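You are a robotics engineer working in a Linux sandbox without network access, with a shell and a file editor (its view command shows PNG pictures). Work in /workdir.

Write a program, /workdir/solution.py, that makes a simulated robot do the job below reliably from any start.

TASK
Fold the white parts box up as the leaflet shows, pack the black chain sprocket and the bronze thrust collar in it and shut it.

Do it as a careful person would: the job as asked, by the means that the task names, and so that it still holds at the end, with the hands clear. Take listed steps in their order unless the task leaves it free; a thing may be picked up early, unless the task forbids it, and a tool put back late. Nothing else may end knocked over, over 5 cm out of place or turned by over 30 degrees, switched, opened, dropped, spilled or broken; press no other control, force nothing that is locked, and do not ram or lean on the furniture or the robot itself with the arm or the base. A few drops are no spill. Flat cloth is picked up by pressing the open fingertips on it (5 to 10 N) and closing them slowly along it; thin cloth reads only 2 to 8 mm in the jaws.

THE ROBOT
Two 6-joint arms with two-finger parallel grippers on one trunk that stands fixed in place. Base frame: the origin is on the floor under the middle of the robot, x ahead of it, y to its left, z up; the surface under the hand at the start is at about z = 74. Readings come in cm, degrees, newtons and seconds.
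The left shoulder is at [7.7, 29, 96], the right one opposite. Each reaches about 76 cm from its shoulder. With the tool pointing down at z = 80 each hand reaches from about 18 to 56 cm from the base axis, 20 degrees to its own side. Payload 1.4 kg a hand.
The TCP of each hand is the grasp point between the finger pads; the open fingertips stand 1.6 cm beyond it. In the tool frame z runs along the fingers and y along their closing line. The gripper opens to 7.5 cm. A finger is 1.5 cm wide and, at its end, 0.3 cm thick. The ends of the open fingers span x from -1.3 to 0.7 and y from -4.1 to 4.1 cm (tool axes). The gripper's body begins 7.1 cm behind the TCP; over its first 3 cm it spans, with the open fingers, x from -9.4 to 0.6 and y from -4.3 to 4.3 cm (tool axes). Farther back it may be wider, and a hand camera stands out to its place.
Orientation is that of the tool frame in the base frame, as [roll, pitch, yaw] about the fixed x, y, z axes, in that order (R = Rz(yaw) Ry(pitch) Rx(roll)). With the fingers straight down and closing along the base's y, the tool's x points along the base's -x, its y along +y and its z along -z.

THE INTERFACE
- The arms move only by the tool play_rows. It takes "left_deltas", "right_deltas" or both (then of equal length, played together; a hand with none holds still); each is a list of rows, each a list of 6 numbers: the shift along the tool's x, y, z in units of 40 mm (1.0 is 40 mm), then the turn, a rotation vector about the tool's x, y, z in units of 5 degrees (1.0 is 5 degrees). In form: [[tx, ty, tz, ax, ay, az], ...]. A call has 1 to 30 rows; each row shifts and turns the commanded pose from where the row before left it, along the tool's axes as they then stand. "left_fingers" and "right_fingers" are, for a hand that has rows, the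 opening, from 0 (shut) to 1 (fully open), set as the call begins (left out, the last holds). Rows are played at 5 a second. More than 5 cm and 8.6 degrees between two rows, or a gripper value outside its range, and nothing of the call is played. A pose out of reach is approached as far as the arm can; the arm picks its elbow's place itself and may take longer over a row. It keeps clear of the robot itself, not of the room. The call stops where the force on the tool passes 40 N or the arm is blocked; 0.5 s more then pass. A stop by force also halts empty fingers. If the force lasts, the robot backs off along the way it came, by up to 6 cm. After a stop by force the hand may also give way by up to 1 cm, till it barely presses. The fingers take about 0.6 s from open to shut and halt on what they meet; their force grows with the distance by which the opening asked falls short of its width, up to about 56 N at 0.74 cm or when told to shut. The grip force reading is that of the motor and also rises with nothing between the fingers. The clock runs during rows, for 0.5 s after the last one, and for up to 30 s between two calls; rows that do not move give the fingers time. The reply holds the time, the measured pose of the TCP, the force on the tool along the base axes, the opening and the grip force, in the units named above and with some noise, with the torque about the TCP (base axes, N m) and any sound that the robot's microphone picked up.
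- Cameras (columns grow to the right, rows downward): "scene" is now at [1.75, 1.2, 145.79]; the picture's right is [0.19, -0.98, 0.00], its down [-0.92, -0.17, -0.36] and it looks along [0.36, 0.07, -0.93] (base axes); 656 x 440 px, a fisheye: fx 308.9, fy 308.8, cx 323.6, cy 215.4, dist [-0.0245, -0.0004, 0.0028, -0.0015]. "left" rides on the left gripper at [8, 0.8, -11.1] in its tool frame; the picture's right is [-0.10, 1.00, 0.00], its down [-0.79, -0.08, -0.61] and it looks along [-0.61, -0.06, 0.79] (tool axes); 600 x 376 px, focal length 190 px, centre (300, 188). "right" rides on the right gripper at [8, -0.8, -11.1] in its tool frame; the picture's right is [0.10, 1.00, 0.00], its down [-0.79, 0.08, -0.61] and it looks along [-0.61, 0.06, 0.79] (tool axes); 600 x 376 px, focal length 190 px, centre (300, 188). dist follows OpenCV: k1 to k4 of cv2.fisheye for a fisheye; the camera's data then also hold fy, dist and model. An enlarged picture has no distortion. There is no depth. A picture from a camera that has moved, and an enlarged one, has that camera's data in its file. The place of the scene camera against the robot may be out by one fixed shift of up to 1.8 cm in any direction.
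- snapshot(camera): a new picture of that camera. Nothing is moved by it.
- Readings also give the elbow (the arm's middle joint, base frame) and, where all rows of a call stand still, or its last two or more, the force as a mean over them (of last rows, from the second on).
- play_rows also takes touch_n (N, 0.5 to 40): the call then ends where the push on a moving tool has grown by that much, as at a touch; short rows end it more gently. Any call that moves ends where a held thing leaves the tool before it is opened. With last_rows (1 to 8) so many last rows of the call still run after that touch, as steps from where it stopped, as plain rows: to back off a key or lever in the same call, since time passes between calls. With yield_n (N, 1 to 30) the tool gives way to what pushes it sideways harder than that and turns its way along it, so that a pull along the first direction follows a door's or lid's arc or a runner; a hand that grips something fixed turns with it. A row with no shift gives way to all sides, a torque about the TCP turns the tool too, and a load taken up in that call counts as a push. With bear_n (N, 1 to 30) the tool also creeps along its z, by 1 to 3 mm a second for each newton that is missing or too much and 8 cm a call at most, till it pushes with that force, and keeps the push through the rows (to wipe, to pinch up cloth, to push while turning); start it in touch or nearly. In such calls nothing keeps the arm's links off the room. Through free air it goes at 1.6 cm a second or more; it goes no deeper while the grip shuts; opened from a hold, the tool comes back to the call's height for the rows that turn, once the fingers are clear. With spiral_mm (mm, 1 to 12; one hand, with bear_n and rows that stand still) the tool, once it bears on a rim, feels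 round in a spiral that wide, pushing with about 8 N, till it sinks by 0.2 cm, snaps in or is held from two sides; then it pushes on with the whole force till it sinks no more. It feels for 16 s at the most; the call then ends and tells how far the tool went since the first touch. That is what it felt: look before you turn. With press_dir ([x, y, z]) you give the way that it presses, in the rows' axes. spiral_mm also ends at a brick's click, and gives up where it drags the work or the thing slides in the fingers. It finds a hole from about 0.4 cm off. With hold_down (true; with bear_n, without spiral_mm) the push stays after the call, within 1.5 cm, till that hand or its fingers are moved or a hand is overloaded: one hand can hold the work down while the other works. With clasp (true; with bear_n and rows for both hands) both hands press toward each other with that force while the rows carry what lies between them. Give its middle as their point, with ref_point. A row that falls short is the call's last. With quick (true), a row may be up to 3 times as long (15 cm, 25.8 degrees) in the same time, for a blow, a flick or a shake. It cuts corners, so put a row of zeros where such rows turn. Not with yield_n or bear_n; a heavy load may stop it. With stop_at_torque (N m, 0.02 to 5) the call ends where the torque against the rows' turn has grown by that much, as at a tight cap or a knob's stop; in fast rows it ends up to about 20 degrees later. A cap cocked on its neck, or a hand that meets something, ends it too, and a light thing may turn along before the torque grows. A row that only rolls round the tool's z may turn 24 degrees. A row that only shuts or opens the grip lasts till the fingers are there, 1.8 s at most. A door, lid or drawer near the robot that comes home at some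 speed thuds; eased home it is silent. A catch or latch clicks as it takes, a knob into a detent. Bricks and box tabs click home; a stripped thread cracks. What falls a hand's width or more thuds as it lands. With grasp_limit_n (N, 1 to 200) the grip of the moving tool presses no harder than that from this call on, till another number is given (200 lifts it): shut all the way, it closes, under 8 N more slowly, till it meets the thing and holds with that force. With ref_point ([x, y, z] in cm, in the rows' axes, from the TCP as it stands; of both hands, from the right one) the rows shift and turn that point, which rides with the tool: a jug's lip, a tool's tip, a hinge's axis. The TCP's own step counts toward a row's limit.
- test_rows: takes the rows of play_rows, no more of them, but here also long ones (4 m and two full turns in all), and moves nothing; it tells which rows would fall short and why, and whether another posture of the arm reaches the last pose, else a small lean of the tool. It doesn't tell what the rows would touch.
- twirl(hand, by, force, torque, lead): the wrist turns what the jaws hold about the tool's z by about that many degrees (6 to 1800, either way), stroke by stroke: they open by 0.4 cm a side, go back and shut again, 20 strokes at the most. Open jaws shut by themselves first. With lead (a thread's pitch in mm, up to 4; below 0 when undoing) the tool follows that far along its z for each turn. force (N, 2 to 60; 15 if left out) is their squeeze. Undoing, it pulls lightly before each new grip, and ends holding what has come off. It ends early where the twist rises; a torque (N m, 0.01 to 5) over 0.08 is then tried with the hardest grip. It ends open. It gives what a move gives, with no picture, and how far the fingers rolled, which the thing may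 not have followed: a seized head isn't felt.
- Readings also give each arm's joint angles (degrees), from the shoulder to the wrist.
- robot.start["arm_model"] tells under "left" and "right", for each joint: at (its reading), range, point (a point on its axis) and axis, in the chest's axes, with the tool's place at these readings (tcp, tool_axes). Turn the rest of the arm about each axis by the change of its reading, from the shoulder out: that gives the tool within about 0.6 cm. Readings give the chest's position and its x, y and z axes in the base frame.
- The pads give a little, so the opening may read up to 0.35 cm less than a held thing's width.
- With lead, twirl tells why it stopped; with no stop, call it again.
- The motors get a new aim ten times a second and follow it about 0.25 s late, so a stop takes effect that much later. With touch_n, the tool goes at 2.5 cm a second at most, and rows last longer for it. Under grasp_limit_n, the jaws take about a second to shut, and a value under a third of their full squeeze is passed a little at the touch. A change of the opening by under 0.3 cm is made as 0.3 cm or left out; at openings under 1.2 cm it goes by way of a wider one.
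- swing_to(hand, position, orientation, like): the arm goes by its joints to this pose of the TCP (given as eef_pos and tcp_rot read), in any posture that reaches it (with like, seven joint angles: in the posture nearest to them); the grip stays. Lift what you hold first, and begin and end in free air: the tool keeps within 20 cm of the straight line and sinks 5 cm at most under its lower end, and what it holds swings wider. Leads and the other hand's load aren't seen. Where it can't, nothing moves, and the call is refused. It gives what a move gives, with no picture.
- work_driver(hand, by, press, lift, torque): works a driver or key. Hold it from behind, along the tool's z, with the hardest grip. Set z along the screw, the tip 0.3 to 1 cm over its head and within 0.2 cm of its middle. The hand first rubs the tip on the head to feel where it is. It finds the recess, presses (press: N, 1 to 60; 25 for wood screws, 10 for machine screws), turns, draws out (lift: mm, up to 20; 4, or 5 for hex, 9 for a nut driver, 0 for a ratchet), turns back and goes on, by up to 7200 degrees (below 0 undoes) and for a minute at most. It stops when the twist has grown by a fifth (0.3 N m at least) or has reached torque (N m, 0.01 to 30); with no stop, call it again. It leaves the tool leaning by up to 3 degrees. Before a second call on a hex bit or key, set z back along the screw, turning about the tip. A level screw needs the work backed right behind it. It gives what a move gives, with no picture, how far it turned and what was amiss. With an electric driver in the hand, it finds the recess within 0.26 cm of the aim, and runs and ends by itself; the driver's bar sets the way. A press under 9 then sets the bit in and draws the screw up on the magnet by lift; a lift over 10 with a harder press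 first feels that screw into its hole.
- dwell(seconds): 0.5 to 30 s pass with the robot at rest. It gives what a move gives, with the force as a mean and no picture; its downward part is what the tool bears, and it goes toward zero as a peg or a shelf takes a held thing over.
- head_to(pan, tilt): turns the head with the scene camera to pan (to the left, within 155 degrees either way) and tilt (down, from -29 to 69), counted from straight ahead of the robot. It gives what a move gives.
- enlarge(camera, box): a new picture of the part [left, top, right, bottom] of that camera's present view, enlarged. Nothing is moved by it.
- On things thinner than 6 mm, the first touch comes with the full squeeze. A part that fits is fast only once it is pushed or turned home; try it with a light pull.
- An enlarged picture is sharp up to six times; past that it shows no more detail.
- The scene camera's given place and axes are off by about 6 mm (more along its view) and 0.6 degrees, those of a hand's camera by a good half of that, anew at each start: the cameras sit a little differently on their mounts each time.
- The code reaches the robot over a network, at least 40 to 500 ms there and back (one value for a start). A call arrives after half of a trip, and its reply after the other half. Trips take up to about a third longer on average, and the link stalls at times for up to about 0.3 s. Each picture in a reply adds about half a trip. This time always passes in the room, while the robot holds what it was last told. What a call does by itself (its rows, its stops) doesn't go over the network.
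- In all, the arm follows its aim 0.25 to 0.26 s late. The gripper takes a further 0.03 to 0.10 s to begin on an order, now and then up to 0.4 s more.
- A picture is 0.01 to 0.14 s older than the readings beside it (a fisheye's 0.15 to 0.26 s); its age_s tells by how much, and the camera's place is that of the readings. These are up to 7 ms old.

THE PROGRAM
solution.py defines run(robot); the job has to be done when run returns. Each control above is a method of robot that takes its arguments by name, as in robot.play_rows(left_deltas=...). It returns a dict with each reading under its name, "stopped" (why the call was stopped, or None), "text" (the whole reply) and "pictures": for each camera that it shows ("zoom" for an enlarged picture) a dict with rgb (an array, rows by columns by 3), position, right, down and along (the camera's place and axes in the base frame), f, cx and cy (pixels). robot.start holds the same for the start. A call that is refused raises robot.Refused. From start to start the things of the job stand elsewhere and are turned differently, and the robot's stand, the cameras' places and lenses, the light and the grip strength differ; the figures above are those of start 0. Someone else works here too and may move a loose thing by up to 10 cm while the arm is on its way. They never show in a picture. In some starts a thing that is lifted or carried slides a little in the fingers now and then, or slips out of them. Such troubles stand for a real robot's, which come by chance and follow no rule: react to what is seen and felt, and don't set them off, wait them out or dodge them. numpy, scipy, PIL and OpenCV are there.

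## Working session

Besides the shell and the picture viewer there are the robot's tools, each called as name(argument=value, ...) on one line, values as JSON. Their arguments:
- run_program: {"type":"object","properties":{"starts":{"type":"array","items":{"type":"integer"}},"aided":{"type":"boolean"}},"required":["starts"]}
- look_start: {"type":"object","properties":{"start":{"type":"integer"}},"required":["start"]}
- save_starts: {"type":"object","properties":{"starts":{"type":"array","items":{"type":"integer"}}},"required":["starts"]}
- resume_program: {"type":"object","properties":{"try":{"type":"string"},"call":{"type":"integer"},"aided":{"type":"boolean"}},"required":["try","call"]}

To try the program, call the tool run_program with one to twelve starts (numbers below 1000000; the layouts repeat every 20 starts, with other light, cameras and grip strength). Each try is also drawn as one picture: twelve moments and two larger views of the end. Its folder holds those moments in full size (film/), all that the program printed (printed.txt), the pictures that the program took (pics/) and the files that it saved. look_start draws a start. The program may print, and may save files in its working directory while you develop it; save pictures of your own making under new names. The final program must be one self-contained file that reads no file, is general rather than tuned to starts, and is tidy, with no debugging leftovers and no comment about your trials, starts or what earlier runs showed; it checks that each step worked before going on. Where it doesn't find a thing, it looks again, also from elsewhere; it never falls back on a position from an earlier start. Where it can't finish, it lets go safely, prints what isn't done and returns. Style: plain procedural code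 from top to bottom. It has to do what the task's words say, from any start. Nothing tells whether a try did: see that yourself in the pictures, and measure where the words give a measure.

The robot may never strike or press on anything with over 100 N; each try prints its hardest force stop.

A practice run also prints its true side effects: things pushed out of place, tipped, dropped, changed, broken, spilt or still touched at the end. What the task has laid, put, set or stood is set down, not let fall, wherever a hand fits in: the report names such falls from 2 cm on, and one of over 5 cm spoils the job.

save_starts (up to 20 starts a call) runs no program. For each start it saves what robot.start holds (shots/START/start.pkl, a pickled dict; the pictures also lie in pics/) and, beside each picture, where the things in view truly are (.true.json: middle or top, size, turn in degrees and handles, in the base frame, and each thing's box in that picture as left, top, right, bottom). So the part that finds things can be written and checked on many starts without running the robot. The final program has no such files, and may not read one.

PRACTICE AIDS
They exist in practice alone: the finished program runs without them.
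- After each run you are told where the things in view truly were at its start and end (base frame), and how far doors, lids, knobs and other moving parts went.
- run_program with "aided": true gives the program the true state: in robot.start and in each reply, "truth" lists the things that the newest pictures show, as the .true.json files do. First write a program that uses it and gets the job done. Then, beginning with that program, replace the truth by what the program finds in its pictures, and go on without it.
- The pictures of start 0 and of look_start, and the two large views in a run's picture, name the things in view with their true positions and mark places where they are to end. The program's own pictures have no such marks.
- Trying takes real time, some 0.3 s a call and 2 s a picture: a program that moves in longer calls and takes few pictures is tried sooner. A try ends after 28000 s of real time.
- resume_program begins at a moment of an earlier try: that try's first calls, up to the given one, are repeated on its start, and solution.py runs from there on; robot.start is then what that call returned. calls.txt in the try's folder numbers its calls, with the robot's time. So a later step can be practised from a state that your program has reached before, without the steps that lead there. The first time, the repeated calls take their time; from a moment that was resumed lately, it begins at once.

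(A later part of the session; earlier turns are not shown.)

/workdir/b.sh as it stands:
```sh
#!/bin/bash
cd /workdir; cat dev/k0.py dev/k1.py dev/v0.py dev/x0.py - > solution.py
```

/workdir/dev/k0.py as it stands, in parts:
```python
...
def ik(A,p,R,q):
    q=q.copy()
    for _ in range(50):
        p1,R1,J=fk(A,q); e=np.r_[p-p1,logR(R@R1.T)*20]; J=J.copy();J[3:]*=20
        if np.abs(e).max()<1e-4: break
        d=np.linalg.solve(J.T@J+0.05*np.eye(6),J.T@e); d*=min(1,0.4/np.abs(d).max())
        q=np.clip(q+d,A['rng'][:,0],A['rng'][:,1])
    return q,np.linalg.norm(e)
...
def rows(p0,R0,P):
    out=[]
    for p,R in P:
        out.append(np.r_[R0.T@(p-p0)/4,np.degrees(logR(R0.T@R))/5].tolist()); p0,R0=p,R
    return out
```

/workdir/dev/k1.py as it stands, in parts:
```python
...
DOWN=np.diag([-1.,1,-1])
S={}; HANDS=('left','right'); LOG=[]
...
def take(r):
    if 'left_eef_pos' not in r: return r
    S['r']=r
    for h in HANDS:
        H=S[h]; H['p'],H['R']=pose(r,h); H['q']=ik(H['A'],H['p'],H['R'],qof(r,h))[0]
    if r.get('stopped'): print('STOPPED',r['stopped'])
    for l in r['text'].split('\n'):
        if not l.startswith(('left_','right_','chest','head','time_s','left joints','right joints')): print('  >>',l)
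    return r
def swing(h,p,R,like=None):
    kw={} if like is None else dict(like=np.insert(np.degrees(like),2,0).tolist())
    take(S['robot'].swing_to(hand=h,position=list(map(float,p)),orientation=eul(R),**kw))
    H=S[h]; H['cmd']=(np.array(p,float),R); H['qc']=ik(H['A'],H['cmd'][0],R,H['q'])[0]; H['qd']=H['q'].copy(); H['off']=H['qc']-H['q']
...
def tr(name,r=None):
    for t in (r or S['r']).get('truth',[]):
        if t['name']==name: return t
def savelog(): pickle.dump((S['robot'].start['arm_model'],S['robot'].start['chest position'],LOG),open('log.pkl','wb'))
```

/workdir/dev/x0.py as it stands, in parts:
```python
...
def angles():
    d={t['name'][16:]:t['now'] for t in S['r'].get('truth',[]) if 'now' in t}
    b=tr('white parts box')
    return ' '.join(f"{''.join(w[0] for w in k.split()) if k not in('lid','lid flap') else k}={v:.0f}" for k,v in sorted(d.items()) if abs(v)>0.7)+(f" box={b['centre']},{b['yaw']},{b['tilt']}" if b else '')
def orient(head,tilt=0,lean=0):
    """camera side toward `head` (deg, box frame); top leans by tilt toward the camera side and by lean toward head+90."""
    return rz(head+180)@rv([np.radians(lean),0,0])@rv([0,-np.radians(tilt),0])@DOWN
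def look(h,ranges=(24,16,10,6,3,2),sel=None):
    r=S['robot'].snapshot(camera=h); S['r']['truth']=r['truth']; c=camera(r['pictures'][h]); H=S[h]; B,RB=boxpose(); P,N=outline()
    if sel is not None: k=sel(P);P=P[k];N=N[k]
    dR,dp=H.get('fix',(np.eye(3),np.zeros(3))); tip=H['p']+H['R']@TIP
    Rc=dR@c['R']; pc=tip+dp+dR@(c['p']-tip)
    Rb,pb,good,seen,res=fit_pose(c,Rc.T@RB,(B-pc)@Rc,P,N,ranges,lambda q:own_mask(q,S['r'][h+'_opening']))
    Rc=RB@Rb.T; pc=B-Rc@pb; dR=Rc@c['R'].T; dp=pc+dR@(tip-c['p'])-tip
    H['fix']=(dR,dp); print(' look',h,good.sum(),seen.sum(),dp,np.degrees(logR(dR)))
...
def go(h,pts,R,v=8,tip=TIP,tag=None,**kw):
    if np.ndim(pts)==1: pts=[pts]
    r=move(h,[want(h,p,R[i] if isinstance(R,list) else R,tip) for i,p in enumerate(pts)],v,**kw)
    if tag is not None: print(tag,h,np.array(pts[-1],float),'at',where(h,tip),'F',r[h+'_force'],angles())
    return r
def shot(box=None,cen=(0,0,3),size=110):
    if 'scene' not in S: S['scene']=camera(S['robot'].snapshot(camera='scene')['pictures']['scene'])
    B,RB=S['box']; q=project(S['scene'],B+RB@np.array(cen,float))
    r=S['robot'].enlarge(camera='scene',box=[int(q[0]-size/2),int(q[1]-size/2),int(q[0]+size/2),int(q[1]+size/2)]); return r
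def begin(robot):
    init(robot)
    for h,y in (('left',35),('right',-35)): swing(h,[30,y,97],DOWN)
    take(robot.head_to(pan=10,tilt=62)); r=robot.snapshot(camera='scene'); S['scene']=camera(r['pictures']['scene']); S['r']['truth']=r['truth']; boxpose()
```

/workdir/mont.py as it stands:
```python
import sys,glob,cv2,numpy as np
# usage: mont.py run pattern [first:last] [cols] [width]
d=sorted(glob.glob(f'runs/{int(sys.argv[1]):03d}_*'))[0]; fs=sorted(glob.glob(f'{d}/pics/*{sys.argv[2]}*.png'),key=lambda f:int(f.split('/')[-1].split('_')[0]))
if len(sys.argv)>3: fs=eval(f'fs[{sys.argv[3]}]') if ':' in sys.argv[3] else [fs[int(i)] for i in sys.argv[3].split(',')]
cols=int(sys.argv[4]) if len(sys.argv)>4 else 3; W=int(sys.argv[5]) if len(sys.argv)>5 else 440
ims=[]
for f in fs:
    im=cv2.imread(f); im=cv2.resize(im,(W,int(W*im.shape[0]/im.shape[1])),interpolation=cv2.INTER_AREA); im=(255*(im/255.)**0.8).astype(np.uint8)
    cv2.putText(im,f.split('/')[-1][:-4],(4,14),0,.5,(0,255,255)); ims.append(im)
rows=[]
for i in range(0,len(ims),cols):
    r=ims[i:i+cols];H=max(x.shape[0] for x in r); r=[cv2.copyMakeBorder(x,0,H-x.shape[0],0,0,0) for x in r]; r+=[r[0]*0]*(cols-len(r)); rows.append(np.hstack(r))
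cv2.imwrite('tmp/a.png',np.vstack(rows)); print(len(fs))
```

run_program(starts=[6], aided=true)

```text
start 6: the program ran to its end; ended at 92 s after 44 calls; force stops 0; side effects: order box back is still touched; picture: runs/009_start6/film.png
truly, at the start (base frame, cm): white parts box middle [39.1, 4.6, 74.1], turned 0.0 degrees; black chain sprocket middle [34.1, -24.8, 74.8], turned -45.0 degrees; white parts box inside top [39.1, 4.8, 74.3], turned 0.0 degrees; bronze thrust collar middle [52.1, -18.4, 74.8], turned 160.0 degrees; white parts box left side middle [28.7, 4.6, 74.1], turned to -0.0 degrees (shut 90.0, open 0.0); white parts box left back ear middle [28.7, 14.9, 74.1], turned to 0.0 degrees (shut 90.0, open 0.0); white parts box back wall middle [39.1, 15.0, 74.1], turned to -0.0 degrees (shut 90.0, open 0.0); white parts box left front ear middle [28.7, -5.6, 74.1], turned to -0.0 degrees (shut 90.0, open 0.0); white parts box front wall middle [39.1, -5.8, 74.1], turned to -0.0 degrees (shut 90.0, open 0.0); white parts box right side middle [49.5, 4.6, 74.1], turned to -0.0 degrees (shut 90.0, open 0.0); white parts box left lid wing middle [29.9, 25.3, 74.1], turned to 0.0 degrees (shut 90.0, open 0.0); white parts box wall top middle [39.1, -8.9, 74.1], turned to -0.0 degrees (shut 90.0, open 0.0); white parts box lid middle [39.2, 24.9, 74.1], turned to 0.0 degrees (shut 90.0, open 0.0); white parts box right back ear middle [49.5, 14.8, 74.1], turned to 0.0 degrees (shut 90.0, open 0.0); white parts box inner wall middle [39.1, -12.0, 74.1], turned to -0.0 degrees (shut 90.0, open 0.0); white parts box right front ear middle [49.5, -5.7, 74.1], turned to -0.0 degrees (shut 90.0, open 0.0)
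truly, at the end (base frame, cm): white parts box middle [39.4, 4.4, 74.1], turned 0.0 degrees; white parts box inside top [39.4, 4.6, 74.3], turned 0.0 degrees; bronze thrust collar middle [52.1, -18.4, 74.8], turned 160.0 degrees; white parts box back wall middle [39.3, 14.8, 74.1], turned to -0.0 degrees (shut 90.0, open 0.0); white parts box left side middle [29.0, 4.3, 74.2], turned to 0.5 degrees (shut 90.0, open 0.0); white parts box left front ear middle [29.1, -5.9, 74.2], turned to -0.0 degrees (shut 90.0, open 0.0); white parts box right back ear middle [49.7, 14.7, 74.2], turned to 0.0 degrees (shut 90.0, open 0.0); white parts box left back ear middle [28.9, 14.6, 74.2], turned to -0.0 degrees (shut 90.0, open 0.0); white parts box lid middle [39.3, 24.7, 74.2], turned to 0.0 degrees (shut 90.0, open 0.0); white parts box right side middle [49.8, 4.5, 74.2], turned to 0.0 degrees (shut 90.0, open 0.0); white parts box right lid wing middle [48.6, 25.1, 74.2], turned to 0.0 degrees (shut 90.0, open 0.0); white parts box left lid wing middle [30.0, 25.0, 74.2], turned to 0.0 degrees (shut 90.0, open 0.0); white parts box front wall middle [39.5, -6.0, 74.2], turned to -0.0 degrees (shut 90.0, open 0.0); white parts box wall top middle [39.5, -9.1, 74.2], turned to 0.0 degrees (shut 90.0, open 0.0); white parts box lid flap middle [39.2, 34.1, 74.2], turned to -0.0 degrees (shut 90.0, open 0.0); white parts box right front ear middle [49.9, -5.8, 74.2], turned to -0.0 degrees (shut 90.0, open 0.0)
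truly, parts that move: white parts box left side turns from 90 (shut) to 0 (open) degrees: -0 at the start, -0 to 0.5 on the way, 0.5 at the end; white parts box left back ear turns from 90 (shut) to 0 (open) degrees: 0 at the start, 0 to 0 on the way, -0 at the end; white parts box back wall turns from 90 (shut) to 0 (open) degrees: -0 at the start, -0 to -0 on the way, -0 at the end; white parts box left front ear turns from 90 (shut) to 0 (open) degrees: -0 at the start, -0 to -0 on the way, -0 at the end; white parts box front wall turns from 90 (shut) to 0 (open) degrees: -0 at the start, -0 to -0 on the way, -0 at the end; white parts box right side turns from 90 (shut) to 0 (open) degrees: -0 at the start, -0 to -0 on the way, 0 at the end; white parts box left lid wing turns from 90 (shut) to 0 (open) degrees: 0 at the start, 0 to 0 on the way, 0 at the end; white parts box wall top turns from 90 (shut) to 0 (open) degrees: -0 at the start, -0 to -0 on the way, 0 at the end
 86 [ 0.01 -0.22 -0.1 ] [-0.62 -2.7   0.97]
down right [-14.5  -4.    0.5] at [-14.36  -3.85   0.65] F [-0.6, 1.7, 2.4]  box=[39.1, 4.6, 74.1],0.0,0
down right [-14.5  -4.    0. ] at [-14.31  -3.79   0.15] F [-0.6, 1.0, 2.0]  box=[39.1, 4.6, 74.1],0.0,0
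down right [-14.5  -4.   -0.3] at [-14.29  -3.75   0.03] F [-0.4, 0.2, 6.8]  box=[39.2, 4.6, 74.1],0.0,0
 look right 62 77 [ 0.12 -0.19 -0.12] [-0.55 -2.74  0.94]
in right [-13.5  -4.   -0.1] at [-14.04  -3.85   0.03] F [-3.7, -3.1, 1.5]  box=[39.2, 4.6, 74.1],0.0,0
in right [-12.8  -4.   -0.1] at [-13.62  -3.95   0.02] F [-4.6, -3.1, 2.0]  box=[39.2, 4.6, 74.1],0.0,0
in right [-12.2  -4.   -0.1] at [-13.29  -4.     0.04] F [-4.8, -3.3, 2.4]  box=[39.2, 4.6, 74.1],0.0,0
5 right [-12.13  -4.     0.39] at [-13.16  -4.02   0.15] F [-2.7, -0.4, -2.0]  box=[39.2, 4.5, 74.1],0.0,0
10 right [-12.08  -4.     0.78] at [-13.05  -4.28   0.38] F [-1.9, 0.0, -2.6]  box=[39.3, 4.5, 74.2],0.0,0
15 right [-12.    -4.     1.16] at [-12.61  -4.14   0.96] F [-0.7, 0.8, -3.9]  box=[39.3, 4.5, 74.2],0.0,0
25 right [-11.73  -4.     1.9 ] at [-12.43  -4.07   1.61] F [-0.4, 0.5, -2.4]  box=[39.3, 4.5, 74.2],0.0,0
40 right [-11.1   -4.     2.89] at [-11.74  -4.05   2.66] F [-0.6, -0.8, -2.9]  box=[39.3, 4.5, 74.1],0.0,0
60 right [-9.9 -4.   3.9] at [-10.4   -4.1    3.68] F [-2.0, -1.4, -1.3]  box=[39.3, 4.5, 74.1],0.0,0
75 right [-8.81 -4.    4.35] at [-9.23 -4.09  4.32] F [-3.3, -3.5, 1.2]  box=[39.3, 4.5, 74.1],0.0,0
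90 right [-7.65 -4.    4.5 ] at [-8.05 -4.12  4.43] F [-4.2, -4.9, 0.4]  box=[39.3, 4.5, 74.1],0.0,0
90 right [-7.65 -4.    4.5 ] at [-8.08 -4.19  4.36] F [-3.6, -4.0, 0.0]  box=[39.3, 4.5, 74.1],0.0,0
back right [-13.  -4.   4.] at [-12.93  -3.84   3.87] F [3.5, 4.3, -1.6]  box=[39.3, 4.5, 74.1],0.0,0
 box=[39.3, 4.5, 74.1],0.0,0
110 right [-6.11 -4.    4.23] at [-6.38 -4.27  4.22] F [-5.0, -3.3, 0.0]  box=[39.3, 4.5, 74.1],0.0,0
back right [-13.  -4.   4.] at [-12.84  -3.75   3.93] F [3.5, 4.0, -1.7]  box=[39.3, 4.5, 74.1],0.0,0
 box=[39.3, 4.4, 74.1],0.0,0
130 right [-4.76 -4.    3.45] at [-5.06 -4.25  3.49] F [-4.4, -3.6, 0.7]  box=[39.4, 4.4, 74.1],0.0,0
back right [-13.  -4.   4.] at [-12.93  -3.77   4.03] F [3.7, 3.7, -0.7]  box=[39.4, 4.4, 74.1],0.0,0
 box=[39.4, 4.4, 74.1],0.0,0
150 right [-3.75 -4.    2.25] at [-4.42 -4.08  2.97] F [-8.0, -8.3, 4.5]  box=[39.4, 4.4, 74.1],0.0,0
back right [-13.  -4.   4.] at [-12.98  -3.73   3.93] F [3.1, 3.4, -1.3]  box=[39.4, 4.4, 74.1],0.0,0
 box=[39.4, 4.4, 74.1],0.0,0
```

```bash
cd /workdir; ./b.sh <<'E'
def run(robot):
    begin(robot)
    RL=orient(90,25)
    go('left',[0,9,8],RL,fingers=0,v=15); look('left'); go('left',[0,9,2],RL); look('left')
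    go('left',[0,9,-0.8],RL,tag='press',v=4)
    for lean,lead in ((-20,2.0),(-20,3.5),(0,3.5)):
        print('TRY',lean,lead)
        RR=orient(-90,10,lean)
        go('right',[-14.5,-4,6],RR,fingers=0,v=15); look('right'); go('right',[-14.2,-4,1.0],RR); look('right')
        go('right',[-14.2,-4,-0.1],RR,tag='down',v=3)
        go('right',[-13.4+lead,-4,-0.1],RR,tag='in',v=3)
        for z in (0.2,0.5,1.0,2.0): go('right',[-13.4+lead,-4,z],RR,tag='up',v=2)
        robot.snapshot(camera='right')
        if tr('white parts box left side')['now']>5: break
    RR=orient(-90,10)
    arc=lambda A:[[-7.65-4.5*np.cos(np.radians(a)),-4,4.5*np.sin(np.radians(a))] for a in A]
    go('right',arc([50]),RR,tag=50,v=3)
    for b in (60,90,110,130,150):
        go('right',arc(np.linspace(50,b,5)),RR,tag=b,v=3)
        go('right',arc(np.linspace(b,30,7)),RR,tag='back',v=5)
        take(robot.dwell(seconds=5)); print(angles())
    shot(cen=(-8,0,3))
E
```

```text
(no output)
```

run_program(starts=[6], aided=true)

```text
start 6: the program ran to its end; ended at 121 s after 59 calls; force stops 0; side effects: order box back is still touched; picture: runs/010_start6/film.png
truly, at the start (base frame, cm): white parts box middle [39.1, 4.6, 74.1], turned 0.0 degrees; black chain sprocket middle [34.1, -24.8, 74.8], turned -45.0 degrees; white parts box inside top [39.1, 4.8, 74.3], turned 0.0 degrees; bronze thrust collar middle [52.1, -18.4, 74.8], turned 160.0 degrees; white parts box left side middle [28.7, 4.6, 74.1], turned to -0.0 degrees (shut 90.0, open 0.0); white parts box left back ear middle [28.7, 14.9, 74.1], turned to 0.0 degrees (shut 90.0, open 0.0); white parts box back wall middle [39.1, 15.0, 74.1], turned to -0.0 degrees (shut 90.0, open 0.0); white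 parts box left front ear middle [28.7, -5.6, 74.1], turned to -0.0 degrees (shut 90.0, open 0.0); white parts box front wall middle [39.1, -5.8, 74.1], turned to -0.0 degrees (shut 90.0, open 0.0); white parts box right side middle [49.5, 4.6, 74.1], turned to -0.0 degrees (shut 90.0, open 0.0); white parts box left lid wing middle [29.9, 25.3, 74.1], turned to 0.0 degrees (shut 90.0, open 0.0); white parts box wall top middle [39.1, -8.9, 74.1], turned to -0.0 degrees (shut 90.0, open 0.0); white parts box lid middle [39.2, 24.9, 74.1], turned to 0.0 degrees (shut 90.0, open 0.0); white parts box right back ear middle [49.5, 14.8, 74.1], turned to 0.0 degrees (shut 90.0, open 0.0); white parts box inner wall middle [39.1, -12.0, 74.1], turned to -0.0 degrees (shut 90.0, open 0.0); white parts box right front ear middle [49.5, -5.7, 74.1], turned to -0.0 degrees (shut 90.0, open 0.0)
truly, at the end (base frame, cm): white parts box middle [41.7, 4.0, 74.1], turned 8.0 degrees; black chain sprocket middle [34.1, -24.8, 74.8], turned -45.0 degrees; white parts box inside top [41.7, 4.2, 74.3], turned 8.0 degrees; bronze thrust collar middle [52.1, -18.4, 74.8], turned 160.0 degrees; white parts box back wall middle [40.2, 14.3, 74.1], turned to -0.0 degrees (shut 90.0, open 0.0); white parts box left side middle [31.4, 2.5, 74.1], turned to 0.0 degrees (shut 90.0, open 0.0); white parts box left front ear middle [32.9, -7.7, 74.2], turned to 0.0 degrees (shut 90.0, open 0.0); white parts box right back ear middle [50.6, 15.6, 74.2], turned to 0.0 degrees (shut 90.0, open 0.0); white parts box left back ear middle [30.0, 12.6, 74.2], turned to 0.0 degrees (shut 90.0, open 0.0); white parts box lid middle [38.8, 24.1, 74.1], turned to 0.0 degrees (shut 90.0, open 0.0); white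 parts box right side middle [52.1, 5.5, 74.2], turned to 0.0 degrees (shut 90.0, open 0.0); white parts box right lid wing middle [48.0, 25.8, 74.2], turned to 0.0 degrees (shut 90.0, open 0.0); white parts box left lid wing middle [29.6, 23.1, 74.2], turned to 0.0 degrees (shut 90.0, open 0.0); white parts box front wall middle [43.3, -6.3, 74.1], turned to -0.0 degrees (shut 90.0, open 0.0); white parts box wall top middle [43.7, -9.4, 74.1], turned to 0.0 degrees (shut 90.0, open 0.0); white parts box inner wall middle [44.1, -12.4, 74.2], turned to 0.0 degrees (shut 90.0, open 0.0)
truly, parts that move: white parts box left side turns from 90 (shut) to 0 (open) degrees: -0 at the start, -0 to -0 on the way, 0 at the end; white parts box left back ear turns from 90 (shut) to 0 (open) degrees: 0 at the start, 0 to 0 on the way, 0 at the end; white parts box back wall turns from 90 (shut) to 0 (open) degrees: -0 at the start, -0 to -0 on the way, -0 at the end; white parts box left front ear turns from 90 (shut) to 0 (open) degrees: -0 at the start, -0 to -0 on the way, 0 at the end; white parts box front wall turns from 90 (shut) to 0 (open) degrees: -0 at the start, -0 to -0 on the way, -0 at the end; white parts box right side turns from 90 (shut) to 0 (open) degrees: -0 at the start, -0 to -0 on the way, 0 at the end; white parts box left lid wing turns from 90 (shut) to 0 (open) degrees: 0 at the start, 0 to 0 on the way, 0 at the end; white parts box wall top turns from 90 (shut) to 0 (open) degrees: -0 at the start, -0 to -0 on the way, 0 at the end
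5   0.2 ] F [-9.5, -3.9, 7.9]  box=[39.5, 4.5, 74.1],1.0,0
up right [-9.9 -4.   0.2] at [-11.12  -6.45   0.67] F [-1.4, -0.4, -0.9]  box=[40.6, 4.2, 74.2],4.0,0
up right [-9.9 -4.   0.5] at [-10.79  -6.3    0.85] F [-1.0, -1.2, -1.7]  box=[40.6, 4.2, 74.2],4.0,0
up right [-9.9 -4.   1. ] at [-10.66  -6.12   1.06] F [-0.4, -0.1, -3.4]  box=[40.6, 4.2, 74.2],4.0,0
up right [-9.9 -4.   2. ] at [-10.46  -5.83   2.11] F [-1.1, 1.0, -4.2]  box=[40.6, 4.2, 74.2],4.0,0
TRY 0 3.5
 look right 81 102 [-0.11 -0.02 -0.12] [-0.7  -2.43  0.57]
 look right 79 87 [-0.   -0.11  0.03] [-0.7  -2.43  0.34]
down right [-14.2  -4.   -0.1] at [-14.3   -5.3    0.53] F [0.7, -0.2, 2.2]  box=[40.6, 4.2, 74.2],4.0,0
in right [-9.9 -4.  -0.1] at [-12.02  -6.51   0.15] F [-6.3, -4.0, 1.5]  box=[41.7, 4.1, 74.2],8.0,0
up right [-9.9 -4.   0.2] at [-11.77  -6.4    0.54] F [-3.2, 0.6, -1.2]  box=[41.7, 4.1, 74.1],8.0,0
up right [-9.9 -4.   0.5] at [-11.29  -6.45   0.72] F [-1.4, 1.0, -2.7]  box=[41.7, 4.1, 74.1],8.0,0
up right [-9.9 -4.   1. ] at [-10.97  -6.13   1.14] F [-0.7, 0.0, -2.7]  box=[41.7, 4.1, 74.1],8.0,0
up right [-9.9 -4.   2. ] at [-10.71  -5.9    2.15] F [0.0, -0.6, -3.3]  box=[41.7, 4.1, 74.1],8.0,0
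50 right [-10.54  -4.     3.45] at [-10.99  -5.73   3.81] F [4.5, 4.2, -0.7]  box=[41.7, 4.0, 74.1],8.0,0
60 right [-9.9 -4.   3.9] at [-10.67  -6.06   3.99] F [-3.9, -3.2, -1.0]  box=[41.7, 4.0, 74.1],8.0,0
back right [-11.55  -4.     2.25] at [-11.43  -5.46   2.8 ] F [1.6, 0.3, 1.3]  box=[41.7, 4.0, 74.1],8.0,0
 box=[41.7, 4.0, 74.1],8.0,0
90 right [-7.65 -4.    4.5 ] at [-8.12 -6.29  4.87] F [-4.4, -4.2, 0.9]  box=[41.7, 4.0, 74.1],8.0,0
back right [-11.55  -4.     2.25] at [-11.71  -5.72   2.45] F [2.2, 0.8, 1.1]  box=[41.7, 4.0, 74.1],8.0,0
 box=[41.7, 4.0, 74.1],8.0,0
110 right [-6.11 -4.    4.23] at [-6.56 -6.3   4.63] F [-5.5, -3.4, 0.4]  box=[41.7, 4.0, 74.1],8.0,0
back right [-11.55  -4.     2.25] at [-11.74  -5.67   2.61] F [1.6, -0.3, 0.6]  box=[41.7, 4.0, 74.1],8.0,0
 box=[41.7, 4.0, 74.1],8.0,0
130 right [-4.76 -4.    3.45] at [-5.31 -6.45  3.78] F [-4.8, -4.1, 0.5]  box=[41.7, 4.0, 74.1],8.0,0
back right [-11.55  -4.     2.25] at [-11.68  -5.7    2.64] F [1.6, 0.5, 1.1]  box=[41.7, 4.0, 74.1],8.0,0
 box=[41.7, 4.0, 74.1],8.0,0
150 right [-3.75 -4.    2.25] at [-4.14 -6.21  2.63] F [-5.3, -3.1, 0.8]  box=[41.7, 4.0, 74.1],8.0,0
back right [-11.55  -4.     2.25] at [-11.73  -5.78   2.43] F [0.4, -0.7, 0.6]  box=[41.7, 4.0, 74.1],8.0,0
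 box=[41.7, 4.0, 74.1],8.0,0
```

```bash
cd /workdir; head -22 runs/010_start6/printed.txt; python3 mont.py 10 right 1:7
```

```text
 look left 148 148 [-0.39  0.15  0.43] [-1.06  0.68  2.54]
 look left 136 136 [-0.35  0.2   0.41] [-1.24  0.62  2.56]
press left [ 0.   9.  -0.8] at [0.01 9.03 0.55] F [-2.6, 2.8, 13.6]  box=[39.1, 4.6, 74.1],0.0,0
TRY -20 2.0
  >> right hand out of reach, approached as far as the arm can: row 16 (row 16: the arm would meet the robot's body; short by 1.6 cm and 4.0 degrees)
 look right 101 125 [-0.06 -0.28  0.21] [-0.53 -1.91  0.51]
 look right 96 113 [-0.1  -0.18  0.17] [-0.48 -2.18  0.85]
down right [-14.2  -4.   -0.1] at [-14.12  -5.2    0.5 ] F [-0.7, 1.5, 2.5]  box=[39.1, 4.6, 74.1],0.0,0
in right [-11.4  -4.   -0.1] at [-13.24  -5.8    0.18] F [-6.9, -3.3, 5.5]  box=[39.2, 4.6, 74.1],0.0,0
up right [-11.4  -4.    0.2] at [-12.84  -5.99   0.29] F [-2.6, -0.1, -2.4]  box=[39.5, 4.5, 74.1],1.0,0
up right [-11.4  -4.    0.5] at [-12.82  -5.96   0.32] F [-1.7, 0.5, -3.6]  box=[39.5, 4.5, 74.1],1.0,0
up right [-11.4  -4.    1. ] at [-12.08  -5.83   1.13] F [-0.8, 0.1, -3.3]  box=[39.5, 4.5, 74.1],1.0,0
up right [-11.4  -4.    2. ] at [-11.95  -5.68   2.1 ] F [-0.6, 0.0, -3.5]  box=[39.5, 4.5, 74.1],1.0,0
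TRY -20 3.5
 look right 99 125 [-0.01 -0.18  0.08] [-0.62 -2.    0.7 ]
 look right 96 113 [-0.07 -0.16  0.19] [-0.48 -2.25  0.84]
down right [-14.2  -4.   -0.1] at [-14.13  -5.22   0.5 ] F [-0.7, 0.6, 1.6]  box=[39.5, 4.5, 74.1],1.0,0
in right [-9.9 -4.  -0.1] at [-13.18  -5.85   0.2 ] F [-9.5, -3.9, 7.9]  box=[39.5, 4.5, 74.1],1.0,0
up right [-9.9 -4.   0.2] at [-11.12  -6.45   0.67] F [-1.4, -0.4, -0.9]  box=[40.6, 4.2, 74.2],4.0,0
up right [-9.9 -4.   0.5] at [-10.79  -6.3    0.85] F [-1.0, -1.2, -1.7]  box=[40.6, 4.2, 74.2],4.0,0
up right [-9.9 -4.   1. ] at [-10.66  -6.12   1.06] F [-0.4, -0.1, -3.4]  box=[40.6, 4.2, 74.2],4.0,0
up right [-9.9 -4.   2. ] at [-10.46  -5.83   2.11] F [-1.1, 1.0, -4.2]  box=[40.6, 4.2, 74.2],4.0,0
6
```

View /workdir/tmp/a.png

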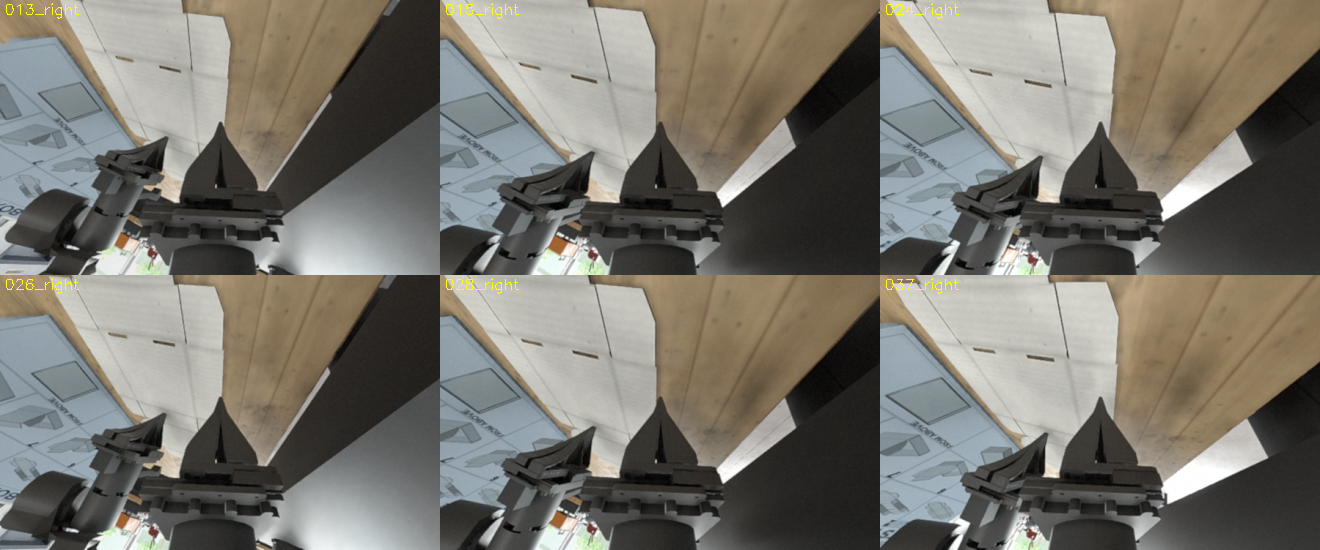

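```bash
cd /workdir; python3 - <<'E'
s=open('dev/k1.py').read()
s=s.replace("""print('  >>',l)
""","""print('  >>',l)
    if 'out of reach' in r['text']: raise RuntimeError('short')
""")
open('dev/k1.py','w').write(s)
E
./b.sh <<'E'
def run(robot):
    begin(robot)
    RL=orient(180,0,-20)
    RL=orient(90,25)
    go('left',[0,5,8],RL,fingers=0,v=15); look('left'); go('left',[0,5,2],RL); look('left')
    go('left',[0,5,-1.0],RL,tag='press',v=4)
    for lean,lead in ((20,2.5),(45,2.5),(0,2.5),(55,2.5)):
        print('TRY',lean,lead)
        RR=orient(180,0,lean)
        go('right',[0,-20.5,6],RR,fingers=0,v=15); look('right'); go('right',[0,-20.2,1.0],RR); look('right')
        go('right',[0,-20.2,0],RR,tag='down',v=3)
        go('right',[0,-19.4+lead,0],RR,tag='in',v=3)
        q=robot.enlarge(camera='right',box=[250,120,350,200])
        for z in (0.2,0.5,1.0,2.0):
            go('right',[0,-19.4+lead,z],RR,tag='up',v=2)
            if z==0.5: q=robot.enlarge(camera='right',box=[250,120,350,200])
        if tr('white parts box inner wall')['now']>5: break
    shot(cen=(0,-12,3))
E
```

```text
(no output)
```

run_program(starts=[6], aided=true)

```text
start 6: the program ran to its end; ended at 73 s after 58 calls; force stops 0; side effects: order box is still touched; order box inner is still touched; picture: runs/011_start6/film.png
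truly, at the start (base frame, cm): white parts box middle [39.1, 4.6, 74.1], turned 0.0 degrees; black chain sprocket middle [34.1, -24.8, 74.8], turned -45.0 degrees; white parts box inside top [39.1, 4.8, 74.3], turned 0.0 degrees; bronze thrust collar middle [52.1, -18.4, 74.8], turned 160.0 degrees; white parts box left side middle [28.7, 4.6, 74.1], turned to -0.0 degrees (shut 90.0, open 0.0); white parts box left back ear middle [28.7, 14.9, 74.1], turned to 0.0 degrees (shut 90.0, open 0.0); white parts box back wall middle [39.1, 15.0, 74.1], turned to -0.0 degrees (shut 90.0, open 0.0); white parts box left front ear middle [28.7, -5.6, 74.1], turned to -0.0 degrees (shut 90.0, open 0.0); white parts box front wall middle [39.1, -5.8, 74.1], turned to -0.0 degrees (shut 90.0, open 0.0); white parts box right side middle [49.5, 4.6, 74.1], turned to -0.0 degrees (shut 90.0, open 0.0); white parts box left lid wing middle [29.9, 25.3, 74.1], turned to 0.0 degrees (shut 90.0, open 0.0); white parts box wall top middle [39.1, -8.9, 74.1], turned to -0.0 degrees (shut 90.0, open 0.0); white parts box lid middle [39.2, 24.9, 74.1], turned to 0.0 degrees (shut 90.0, open 0.0); white parts box right back ear middle [49.5, 14.8, 74.1], turned to 0.0 degrees (shut 90.0, open 0.0); white parts box inner wall middle [39.1, -12.0, 74.1], turned to -0.0 degrees (shut 90.0, open 0.0); white parts box right front ear middle [49.5, -5.7, 74.1], turned to -0.0 degrees (shut 90.0, open 0.0)
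truly, at the end (base frame, cm): white parts box middle [39.8, 5.6, 74.1], turned 2.0 degrees; black chain sprocket middle [34.1, -24.8, 74.8], turned -45.0 degrees; white parts box inside top [39.8, 5.7, 74.3], turned 2.0 degrees; bronze thrust collar middle [52.1, -18.4, 74.8], turned 160.0 degrees; white parts box inner wall middle [40.4, -11.0, 74.3], turned to 1.1 degrees (shut 90.0, open 0.0); white parts box back wall middle [39.5, 16.0, 74.1], turned to 0.0 degrees (shut 90.0, open 0.0); white parts box wall top middle [40.3, -7.9, 74.2], turned to 1.2 degrees (shut 90.0, open 0.0); white parts box front wall middle [40.2, -4.9, 74.2], turned to 0.2 degrees (shut 90.0, open 0.0); white parts box right side middle [50.2, 5.9, 74.2], turned to 0.0 degrees (shut 90.0, open 0.0); white parts box right back ear middle [49.9, 16.2, 74.2], turned to 0.0 degrees (shut 90.0, open 0.0); white parts box left side middle [29.4, 5.2, 74.2], turned to 0.0 degrees (shut 90.0, open 0.0); white parts box left back ear middle [29.1, 15.5, 74.2], turned to 0.0 degrees (shut 90.0, open 0.0); white parts box right front ear middle [50.6, -4.3, 74.2], turned to 0.0 degrees (shut 90.0, open 0.0); white parts box left front ear middle [29.8, -5.0, 74.2], turned to 0.0 degrees (shut 90.0, open 0.0); white parts box lid middle [39.2, 25.9, 74.1], turned to -0.0 degrees (shut 90.0, open 0.0); white parts box right lid wing middle [48.5, 26.5, 74.2], turned to 0.0 degrees (shut 90.0, open 0.0)
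truly, parts that move: white parts box left side turns from 90 (shut) to 0 (open) degrees: -0 at the start, -0 to -0 on the way, 0 at the end; white parts box left back ear turns from 90 (shut) to 0 (open) degrees: 0 at the start, 0 to 0 on the way, 0 at the end; white parts box back wall turns from 90 (shut) to 0 (open) degrees: -0 at the start, -0 to -0 on the way, 0 at the end; white parts box left front ear turns from 90 (shut) to 0 (open) degrees: -0 at the start, -0 to -0 on the way, 0 at the end; white parts box front wall turns from 90 (shut) to 0 (open) degrees: -0 at the start, -0 to 3.3 on the way, 0.2 at the end; white parts box right side turns from 90 (shut) to 0 (open) degrees: -0 at the start, -0 to -0 on the way, 0 at the end; white parts box left lid wing turns from 90 (shut) to 0 (open) degrees: 0 at the start, 0 to 0 on the way, 0 at the end; white parts box wall top turns from 90 (shut) to 0 (open) degrees: -0 at the start, -0 to 2.6 on the way, 1.2 at the end

up right [  0.  -16.9   2. ] at [  0.04 -19.33   0.85] F [1.0, -5.5, -3.3] fw=2 wt=1 box=[39.2, 4.6, 74.1],0.0,0
TRY 45 2.5
 look right 100 203 [-0.25 -0.35 -0.04] [-1.73 -1.64  1.3 ]
 look right 75 194 [-0.22 -0.23 -0.32] [-2.63 -3.82  1.18]
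down right [  0.  -20.2   0. ] at [ -0.16 -20.21   0.18] F [-4.6, 2.5, 3.3] iw=1 wt=1 box=[39.2, 4.5, 74.1],0.0,0
in right [  0.  -16.9   0. ] at [  0.28 -19.12   0.19] F [1.9, -13.1, 5.2] iw=1 wt=1 box=[39.2, 4.6, 74.1],0.0,0
up right [  0.  -16.9   0.2] at [  0.24 -19.12   0.2 ] F [3.3, -10.5, 1.9] iw=1 wt=1 box=[39.2, 4.6, 74.1],0.0,0
up right [  0.  -16.9   0.5] at [  0.24 -19.12   0.2 ] F [4.1, -10.3, 1.7] iw=1 wt=1 box=[39.3, 4.6, 74.1],0.0,0
up right [  0.  -16.9   1. ] at [  0.28 -19.14   0.21] F [4.8, -8.6, -0.5] iw=1 wt=1 box=[39.3, 4.6, 74.1],0.0,0
up right [  0.  -16.9   2. ] at [  0.25 -19.11   0.4 ] F [4.1, -8.0, -4.0] fw=1 iw=1 wt=1 box=[39.3, 4.6, 74.1],0.0,0
TRY 0 2.5
 look right 105 114 [ 0.03 -0.23  0.12] [-0.87 -1.58  1.08]
 look right 85 85 [-0.09 -0.29  0.22] [-0.97 -1.21  1.03]
down right [  0.  -20.2   0. ] at [  0.21 -20.15   0.23] F [1.1, -1.0, 6.0] iw=1 box=[39.3, 4.6, 74.1],0.0,0
in right [  0.  -16.9   0. ] at [  0.01 -19.4    0.27] F [-4.4, -7.3, 2.9] iw=1 box=[39.3, 4.6, 74.1],0.0,0
up right [  0.  -16.9   0.2] at [  0.06 -19.4    0.35] F [0.0, -5.0, -1.5] iw=1 box=[39.3, 4.6, 74.1],0.0,0
up right [  0.  -16.9   0.5] at [  0.04 -19.41   0.38] F [0.5, -5.5, -1.3] iw=1 box=[39.3, 4.6, 74.1],0.0,0
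up right [  0.  -16.9   1. ] at [ -0.02 -19.42   0.47] F [1.4, -6.1, -2.8] iw=1 box=[39.3, 4.6, 74.1],0.0,0
up right [  0.  -16.9   2. ] at [ -0.02 -19.34   1.45] F [2.3, -4.8, -2.9] fw=3 iw=2 wt=3 box=[39.3, 4.6, 74.1],0.0,0
TRY 55 2.5
 look right 93 205 [-0.31 -0.55  0.16] [-2.14 -1.53  1.53]
 look right 82 185 [-0.56 -0.79  0.01] [-4.19 -3.29 -2.2 ]
down right [  0.  -20.2   0. ] at [  0.28 -20.3    0.55] F [-3.4, 0.0, 3.5] iw=1 box=[39.3, 4.6, 74.1],0.0,0
in right [  0.  -16.9   0. ] at [  1.4  -18.84   0.55] F [4.2, -13.8, 2.8] iw=1 box=[39.8, 5.4, 74.1],2.0,0
up right [  0.  -16.9   0.2] at [  1.1  -18.76   0.6 ] F [3.3, -11.2, 1.0] iw=1 box=[39.8, 5.5, 74.1],2.0,0
up right [  0.  -16.9   0.5] at [  0.93 -18.75   0.61] F [5.2, -10.9, 0.4] iw=1 box=[39.8, 5.5, 74.1],2.0,0
up right [  0.  -16.9   1. ] at [  0.67 -18.75   0.64] F [2.8, -11.7, -1.5] iw=1 box=[39.8, 5.6, 74.1],2.0,0
up right [  0.  -16.9   2. ] at [  0.49 -18.75   0.87] F [5.1, -11.1, -3.3] iw=1 wt=1 box=[39.8, 5.6, 74.1],2.0,0
```

```bash
cd /workdir; ./b.sh <<'E'
def run(robot):
    begin(robot)
    RL=orient(90,25)
    go('left',[0,7,8],RL,fingers=0,v=15); look('left'); go('left',[0,7,2],RL); look('left')
    go('left',[1.5,7,2],RL,fingers=1); go('left',[1.5,7,-1.0],RL,tag='press',v=4)
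    RR=orient(-90,10)
    go('right',[-14.5,-4,6],RR,fingers=0,v=15); look('right'); go('right',[-14.0,-4,1.0],RR); look('right')
    go('right',[-14.0,-4,-0.1],RR,tag='down',v=3)
    go('right',[-10.4,-4,-0.1],RR,tag='in',v=3)
    for z in (0.5,1.0,2.0,3): go('right',[-10.4,-4,z],RR,tag='up',v=2)
    robot.snapshot(camera='right')
    arc=lambda A:[[-7.65-4.3*np.cos(np.radians(a)),-4,4.3*np.sin(np.radians(a))] for a in A]
    go('right',arc([50]),RR,tag=50,v=3)
    for b in (60,90,110,130,150):
        go('right',arc(np.linspace(50,b,5)),RR,tag=b,v=3)
        go('right',arc(np.linspace(b,20,7)),RR,tag='back',v=5)
        take(robot.dwell(seconds=10)); print(angles())
    shot(cen=(-8,0,3))
E
```

```text
(no output)
```

run_program(starts=[6], aided=true)

```text
start 6: the program crashed; ended at 68 s after 29 calls; force stops 0; side effects: order box is still touched; picture: runs/012_start6/film.png
truly, at the start (base frame, cm): white parts box middle [39.1, 4.6, 74.1], turned 0.0 degrees; black chain sprocket middle [34.1, -24.8, 74.8], turned -45.0 degrees; white parts box inside top [39.1, 4.8, 74.3], turned 0.0 degrees; bronze thrust collar middle [52.1, -18.4, 74.8], turned 160.0 degrees; white parts box left side middle [28.7, 4.6, 74.1], turned to -0.0 degrees (shut 90.0, open 0.0); white parts box left back ear middle [28.7, 14.9, 74.1], turned to 0.0 degrees (shut 90.0, open 0.0); white parts box back wall middle [39.1, 15.0, 74.1], turned to -0.0 degrees (shut 90.0, open 0.0); white parts box left front ear middle [28.7, -5.6, 74.1], turned to -0.0 degrees (shut 90.0, open 0.0); white parts box front wall middle [39.1, -5.8, 74.1], turned to -0.0 degrees (shut 90.0, open 0.0); white parts box right side middle [49.5, 4.6, 74.1], turned to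 -0.0 degrees (shut 90.0, open 0.0); white parts box left lid wing middle [29.9, 25.3, 74.1], turned to 0.0 degrees (shut 90.0, open 0.0); white parts box wall top middle [39.1, -8.9, 74.1], turned to -0.0 degrees (shut 90.0, open 0.0); white parts box lid middle [39.2, 24.9, 74.1], turned to 0.0 degrees (shut 90.0, open 0.0); white parts box right back ear middle [49.5, 14.8, 74.1], turned to 0.0 degrees (shut 90.0, open 0.0); white parts box inner wall middle [39.1, -12.0, 74.1], turned to -0.0 degrees (shut 90.0, open 0.0); white parts box right front ear middle [49.5, -5.7, 74.1], turned to -0.0 degrees (shut 90.0, open 0.0)
truly, at the end (base frame, cm): white parts box middle [39.8, 4.4, 74.1], turned 2.0 degrees; black chain sprocket middle [34.1, -24.8, 74.8], turned -45.0 degrees; white parts box inside top [39.8, 4.5, 74.3], turned 2.0 degrees; bronze thrust collar middle [52.1, -18.4, 74.8], turned 160.0 degrees; white parts box back wall middle [39.5, 14.8, 74.1], turned to 0.0 degrees (shut 90.0, open 0.0); white parts box left side middle [29.3, 4.1, 74.2], turned to 1.1 degrees (shut 90.0, open 0.0); white parts box left front ear middle [29.6, -6.2, 74.2], turned to 0.0 degrees (shut 90.0, open 0.0); white parts box right back ear middle [49.9, 14.9, 74.2], turned to 0.1 degrees (shut 90.0, open 0.0); white parts box right side middle [50.2, 4.6, 74.2], turned to 0.0 degrees (shut 90.0, open 0.0); white parts box left back ear middle [29.1, 14.3, 74.2], turned to 0.0 degrees (shut 90.0, open 0.0); white parts box front wall middle [40.0, -6.1, 74.2], turned to -0.0 degrees (shut 90.0, open 0.0); white parts box lid middle [39.2, 24.7, 74.2], turned to -0.0 degrees (shut 90.0, open 0.0); white parts box wall top middle [40.1, -9.1, 74.2], turned to -0.0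 degrees (shut 90.0, open 0.0); white parts box right lid wing middle [48.5, 25.3, 74.2], turned to 0.0 degrees (shut 90.0, open 0.0); white parts box inner wall middle [40.2, -12.2, 74.2], turned to 0.0 degrees (shut 90.0, open 0.0); white parts box left lid wing middle [29.9, 24.8, 74.2], turned to 0.0 degrees (shut 90.0, open 0.0)
truly, parts that move: white parts box left side turns from 90 (shut) to 0 (open) degrees: -0 at the start, -0 to 2.2 on the way, 1.1 at the end; white parts box left back ear turns from 90 (shut) to 0 (open) degrees: 0 at the start, 0 to 0 on the way, 0 at the end; white parts box back wall turns from 90 (shut) to 0 (open) degrees: -0 at the start, -0 to -0 on the way, 0 at the end; white parts box left front ear turns from 90 (shut) to 0 (open) degrees: -0 at the start, -0 to -0 on the way, 0 at the end; white parts box front wall turns from 90 (shut) to 0 (open) degrees: -0 at the start, -0 to -0 on the way, -0 at the end; white parts box right side turns from 90 (shut) to 0 (open) degrees: -0 at the start, -0 to -0 on the way, 0 at the end; white parts box left lid wing turns from 90 (shut) to 0 (open) degrees: 0 at the start, 0 to 0 on the way, 0 at the end; white parts box wall top turns from 90 (shut) to 0 (open) degrees: -0 at the start, -0 to -0 on the way, -0 at the end
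F [-2.4, 0.1, 13.7]  box=[39.1, 4.6, 74.1],0.0,0
 look right 81 105 [ 0.2  -0.33 -0.07] [-0.55 -2.45  0.66]
 look right 62 75 [ 0.07 -0.2  -0.13] [-0.6  -2.66  0.96]
down right [-14.   -4.   -0.1] at [-13.91  -3.78   0.01] F [-0.1, 0.2, 5.7]  box=[39.2, 4.6, 74.1],0.0,0
in right [-10.4  -4.   -0.1] at [-12.84  -4.23   0.07] F [-7.5, -2.5, 4.0]  box=[39.5, 4.5, 74.1],1.0,0
up right [-10.4  -4.    0.5] at [-12.62  -4.39   0.25] F [-2.8, 0.4, -2.5] ls=1 box=[39.7, 4.5, 74.1],1.0,0
up right [-10.4  -4.    1. ] at [-12.55  -4.41   0.4 ] F [-1.7, 0.8, -3.4] ls=2 box=[39.7, 4.5, 74.1],1.0,0
up right [-10.4  -4.    2. ] at [-11.15  -4.15   1.71] F [-0.5, 0.2, -2.9] ls=1 box=[39.7, 4.4, 74.1],2.0,0
up right [-10.4  -4.    3. ] at [-11.07  -4.1    2.64] F [-1.3, -0.6, -2.2] ls=1 box=[39.7, 4.4, 74.1],2.0,0
50 right [-10.41  -4.     3.29] at [-11.1   -4.14   2.92] F [0.0, -1.0, -3.1] ls=1 box=[39.7, 4.4, 74.1],2.0,0
60 right [-9.8  -4.    3.72] at [-10.47  -4.08   3.42] F [-3.9, -3.0, 0.1] ls=1 box=[39.7, 4.4, 74.1],2.0,0
back right [-11.69  -4.     1.47] at [-11.4   -3.68   1.66] F [0.0, 0.0, 2.3] ls=1 box=[39.7, 4.4, 74.1],2.0,0
ls=1 box=[39.7, 4.4, 74.1],2.0,0
90 right [-7.65 -4.    4.3 ] at [-7.82 -4.33  4.3 ] F [-4.8, -4.4, 0.9] ls=1 box=[39.7, 4.4, 74.1],2.0,0
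back right [-11.69  -4.     1.47] at [-11.44  -3.71   1.62] F [-0.3, -0.7, 3.3] ls=1 box=[39.7, 4.4, 74.1],2.0,0
ls=1 box=[39.8, 4.4, 74.1],2.0,0
  >> right hand out of reach, approached as far as the arm can: row 10 (row 10: the arm would meet the other arm; short by 0.3 cm and 0.0 degrees)
Traceback (most recent call last):
  File "solution.py", line 220, in run
    go('right',arc(np.linspace(50,b,5)),RR,tag=b,v=3)
    ~~^^^^^^^^^^^^^^^^^^^^^^^^^^^^^^^^^^^^^^^^^^^^^^^
  File "solution.py", line 195, in go
    r=move(h,[want(h,p,R[i] if isinstance(R,list) else R,tip) for i,p in enumerate(pts)],v,**kw)
  File "solution.py", line 95, in move
    return play({h:plan(h,way,v,w)},None if fingers is None else {h:fingers},still,**kw)
  File "solution.py", line 92, in play
    r=take(S['robot'].play_rows(**a,**kw))
  File "solution.py", line 51, in take
    if 'out of reach' in r['text']: raise RuntimeError('short')
                                    ^^^^^^^^^^^^^^^^^^^^^^^^^^^
RuntimeError: short
```

```bash
cd /workdir; ./b.sh <<'E'
def run(robot):
    begin(robot)
    rng=np.random.default_rng(0)
    for h,p,R in (('right',[-5,-24,0],orient(180,0)),('right',[3,-24,0],orient(-90,25)),('left',[-16,18,0],orient(90,15))):
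        p=np.array(p,float)
        go(h,p+[0,0,6],R,fingers=0,v=15); go(h,p+[0,0,-1.3],R,v=4)
        for k in range(14):
            r=go(h,p+[*rng.uniform(-2.5,2.5,2),rng.uniform(-2.2,-1)],R,v=4,still=3); H=S[h]
            LOG.append(('K',h,H['q'],H['qc'],r[h+'_mean force'],r[h+'_moment']))
        go(h,p+[0,0,16],R,v=10)
    swing('left',[25,55,100],DOWN); swing('right',[36,-20,92],DOWN)
    def probe(tag,n,lo,hi):
        H=S['right']; k=0
        while k<n:
            p=rng.uniform(lo,hi); R=orient(rng.uniform(120,330),rng.uniform(-35,45),rng.uniform(-45,45))
            q,e=ik(H['A'],p,R,H['q'])
            if e>0.01: continue
            k+=1; t=robot.test_rows(right_deltas=rows(*H['cmd'],[(p,R)]))['text']
            LOG.append((tag,q,S['left']['q'],S['left']['qc'],t))
    t0=time.time(); probe('body',500,[15,-22,76],[34,15,95]); print(time.time()-t0)
    for p,R in (([36,8,84],orient(90,25)),([38,6,84],orient(180,0)),([34,8,84],orient(150,10,-25))):
        swing('left',p,R); probe('arm',250,[24,-12,78],[48,8,92])
    savelog()
E
```

```text
(no output)
```

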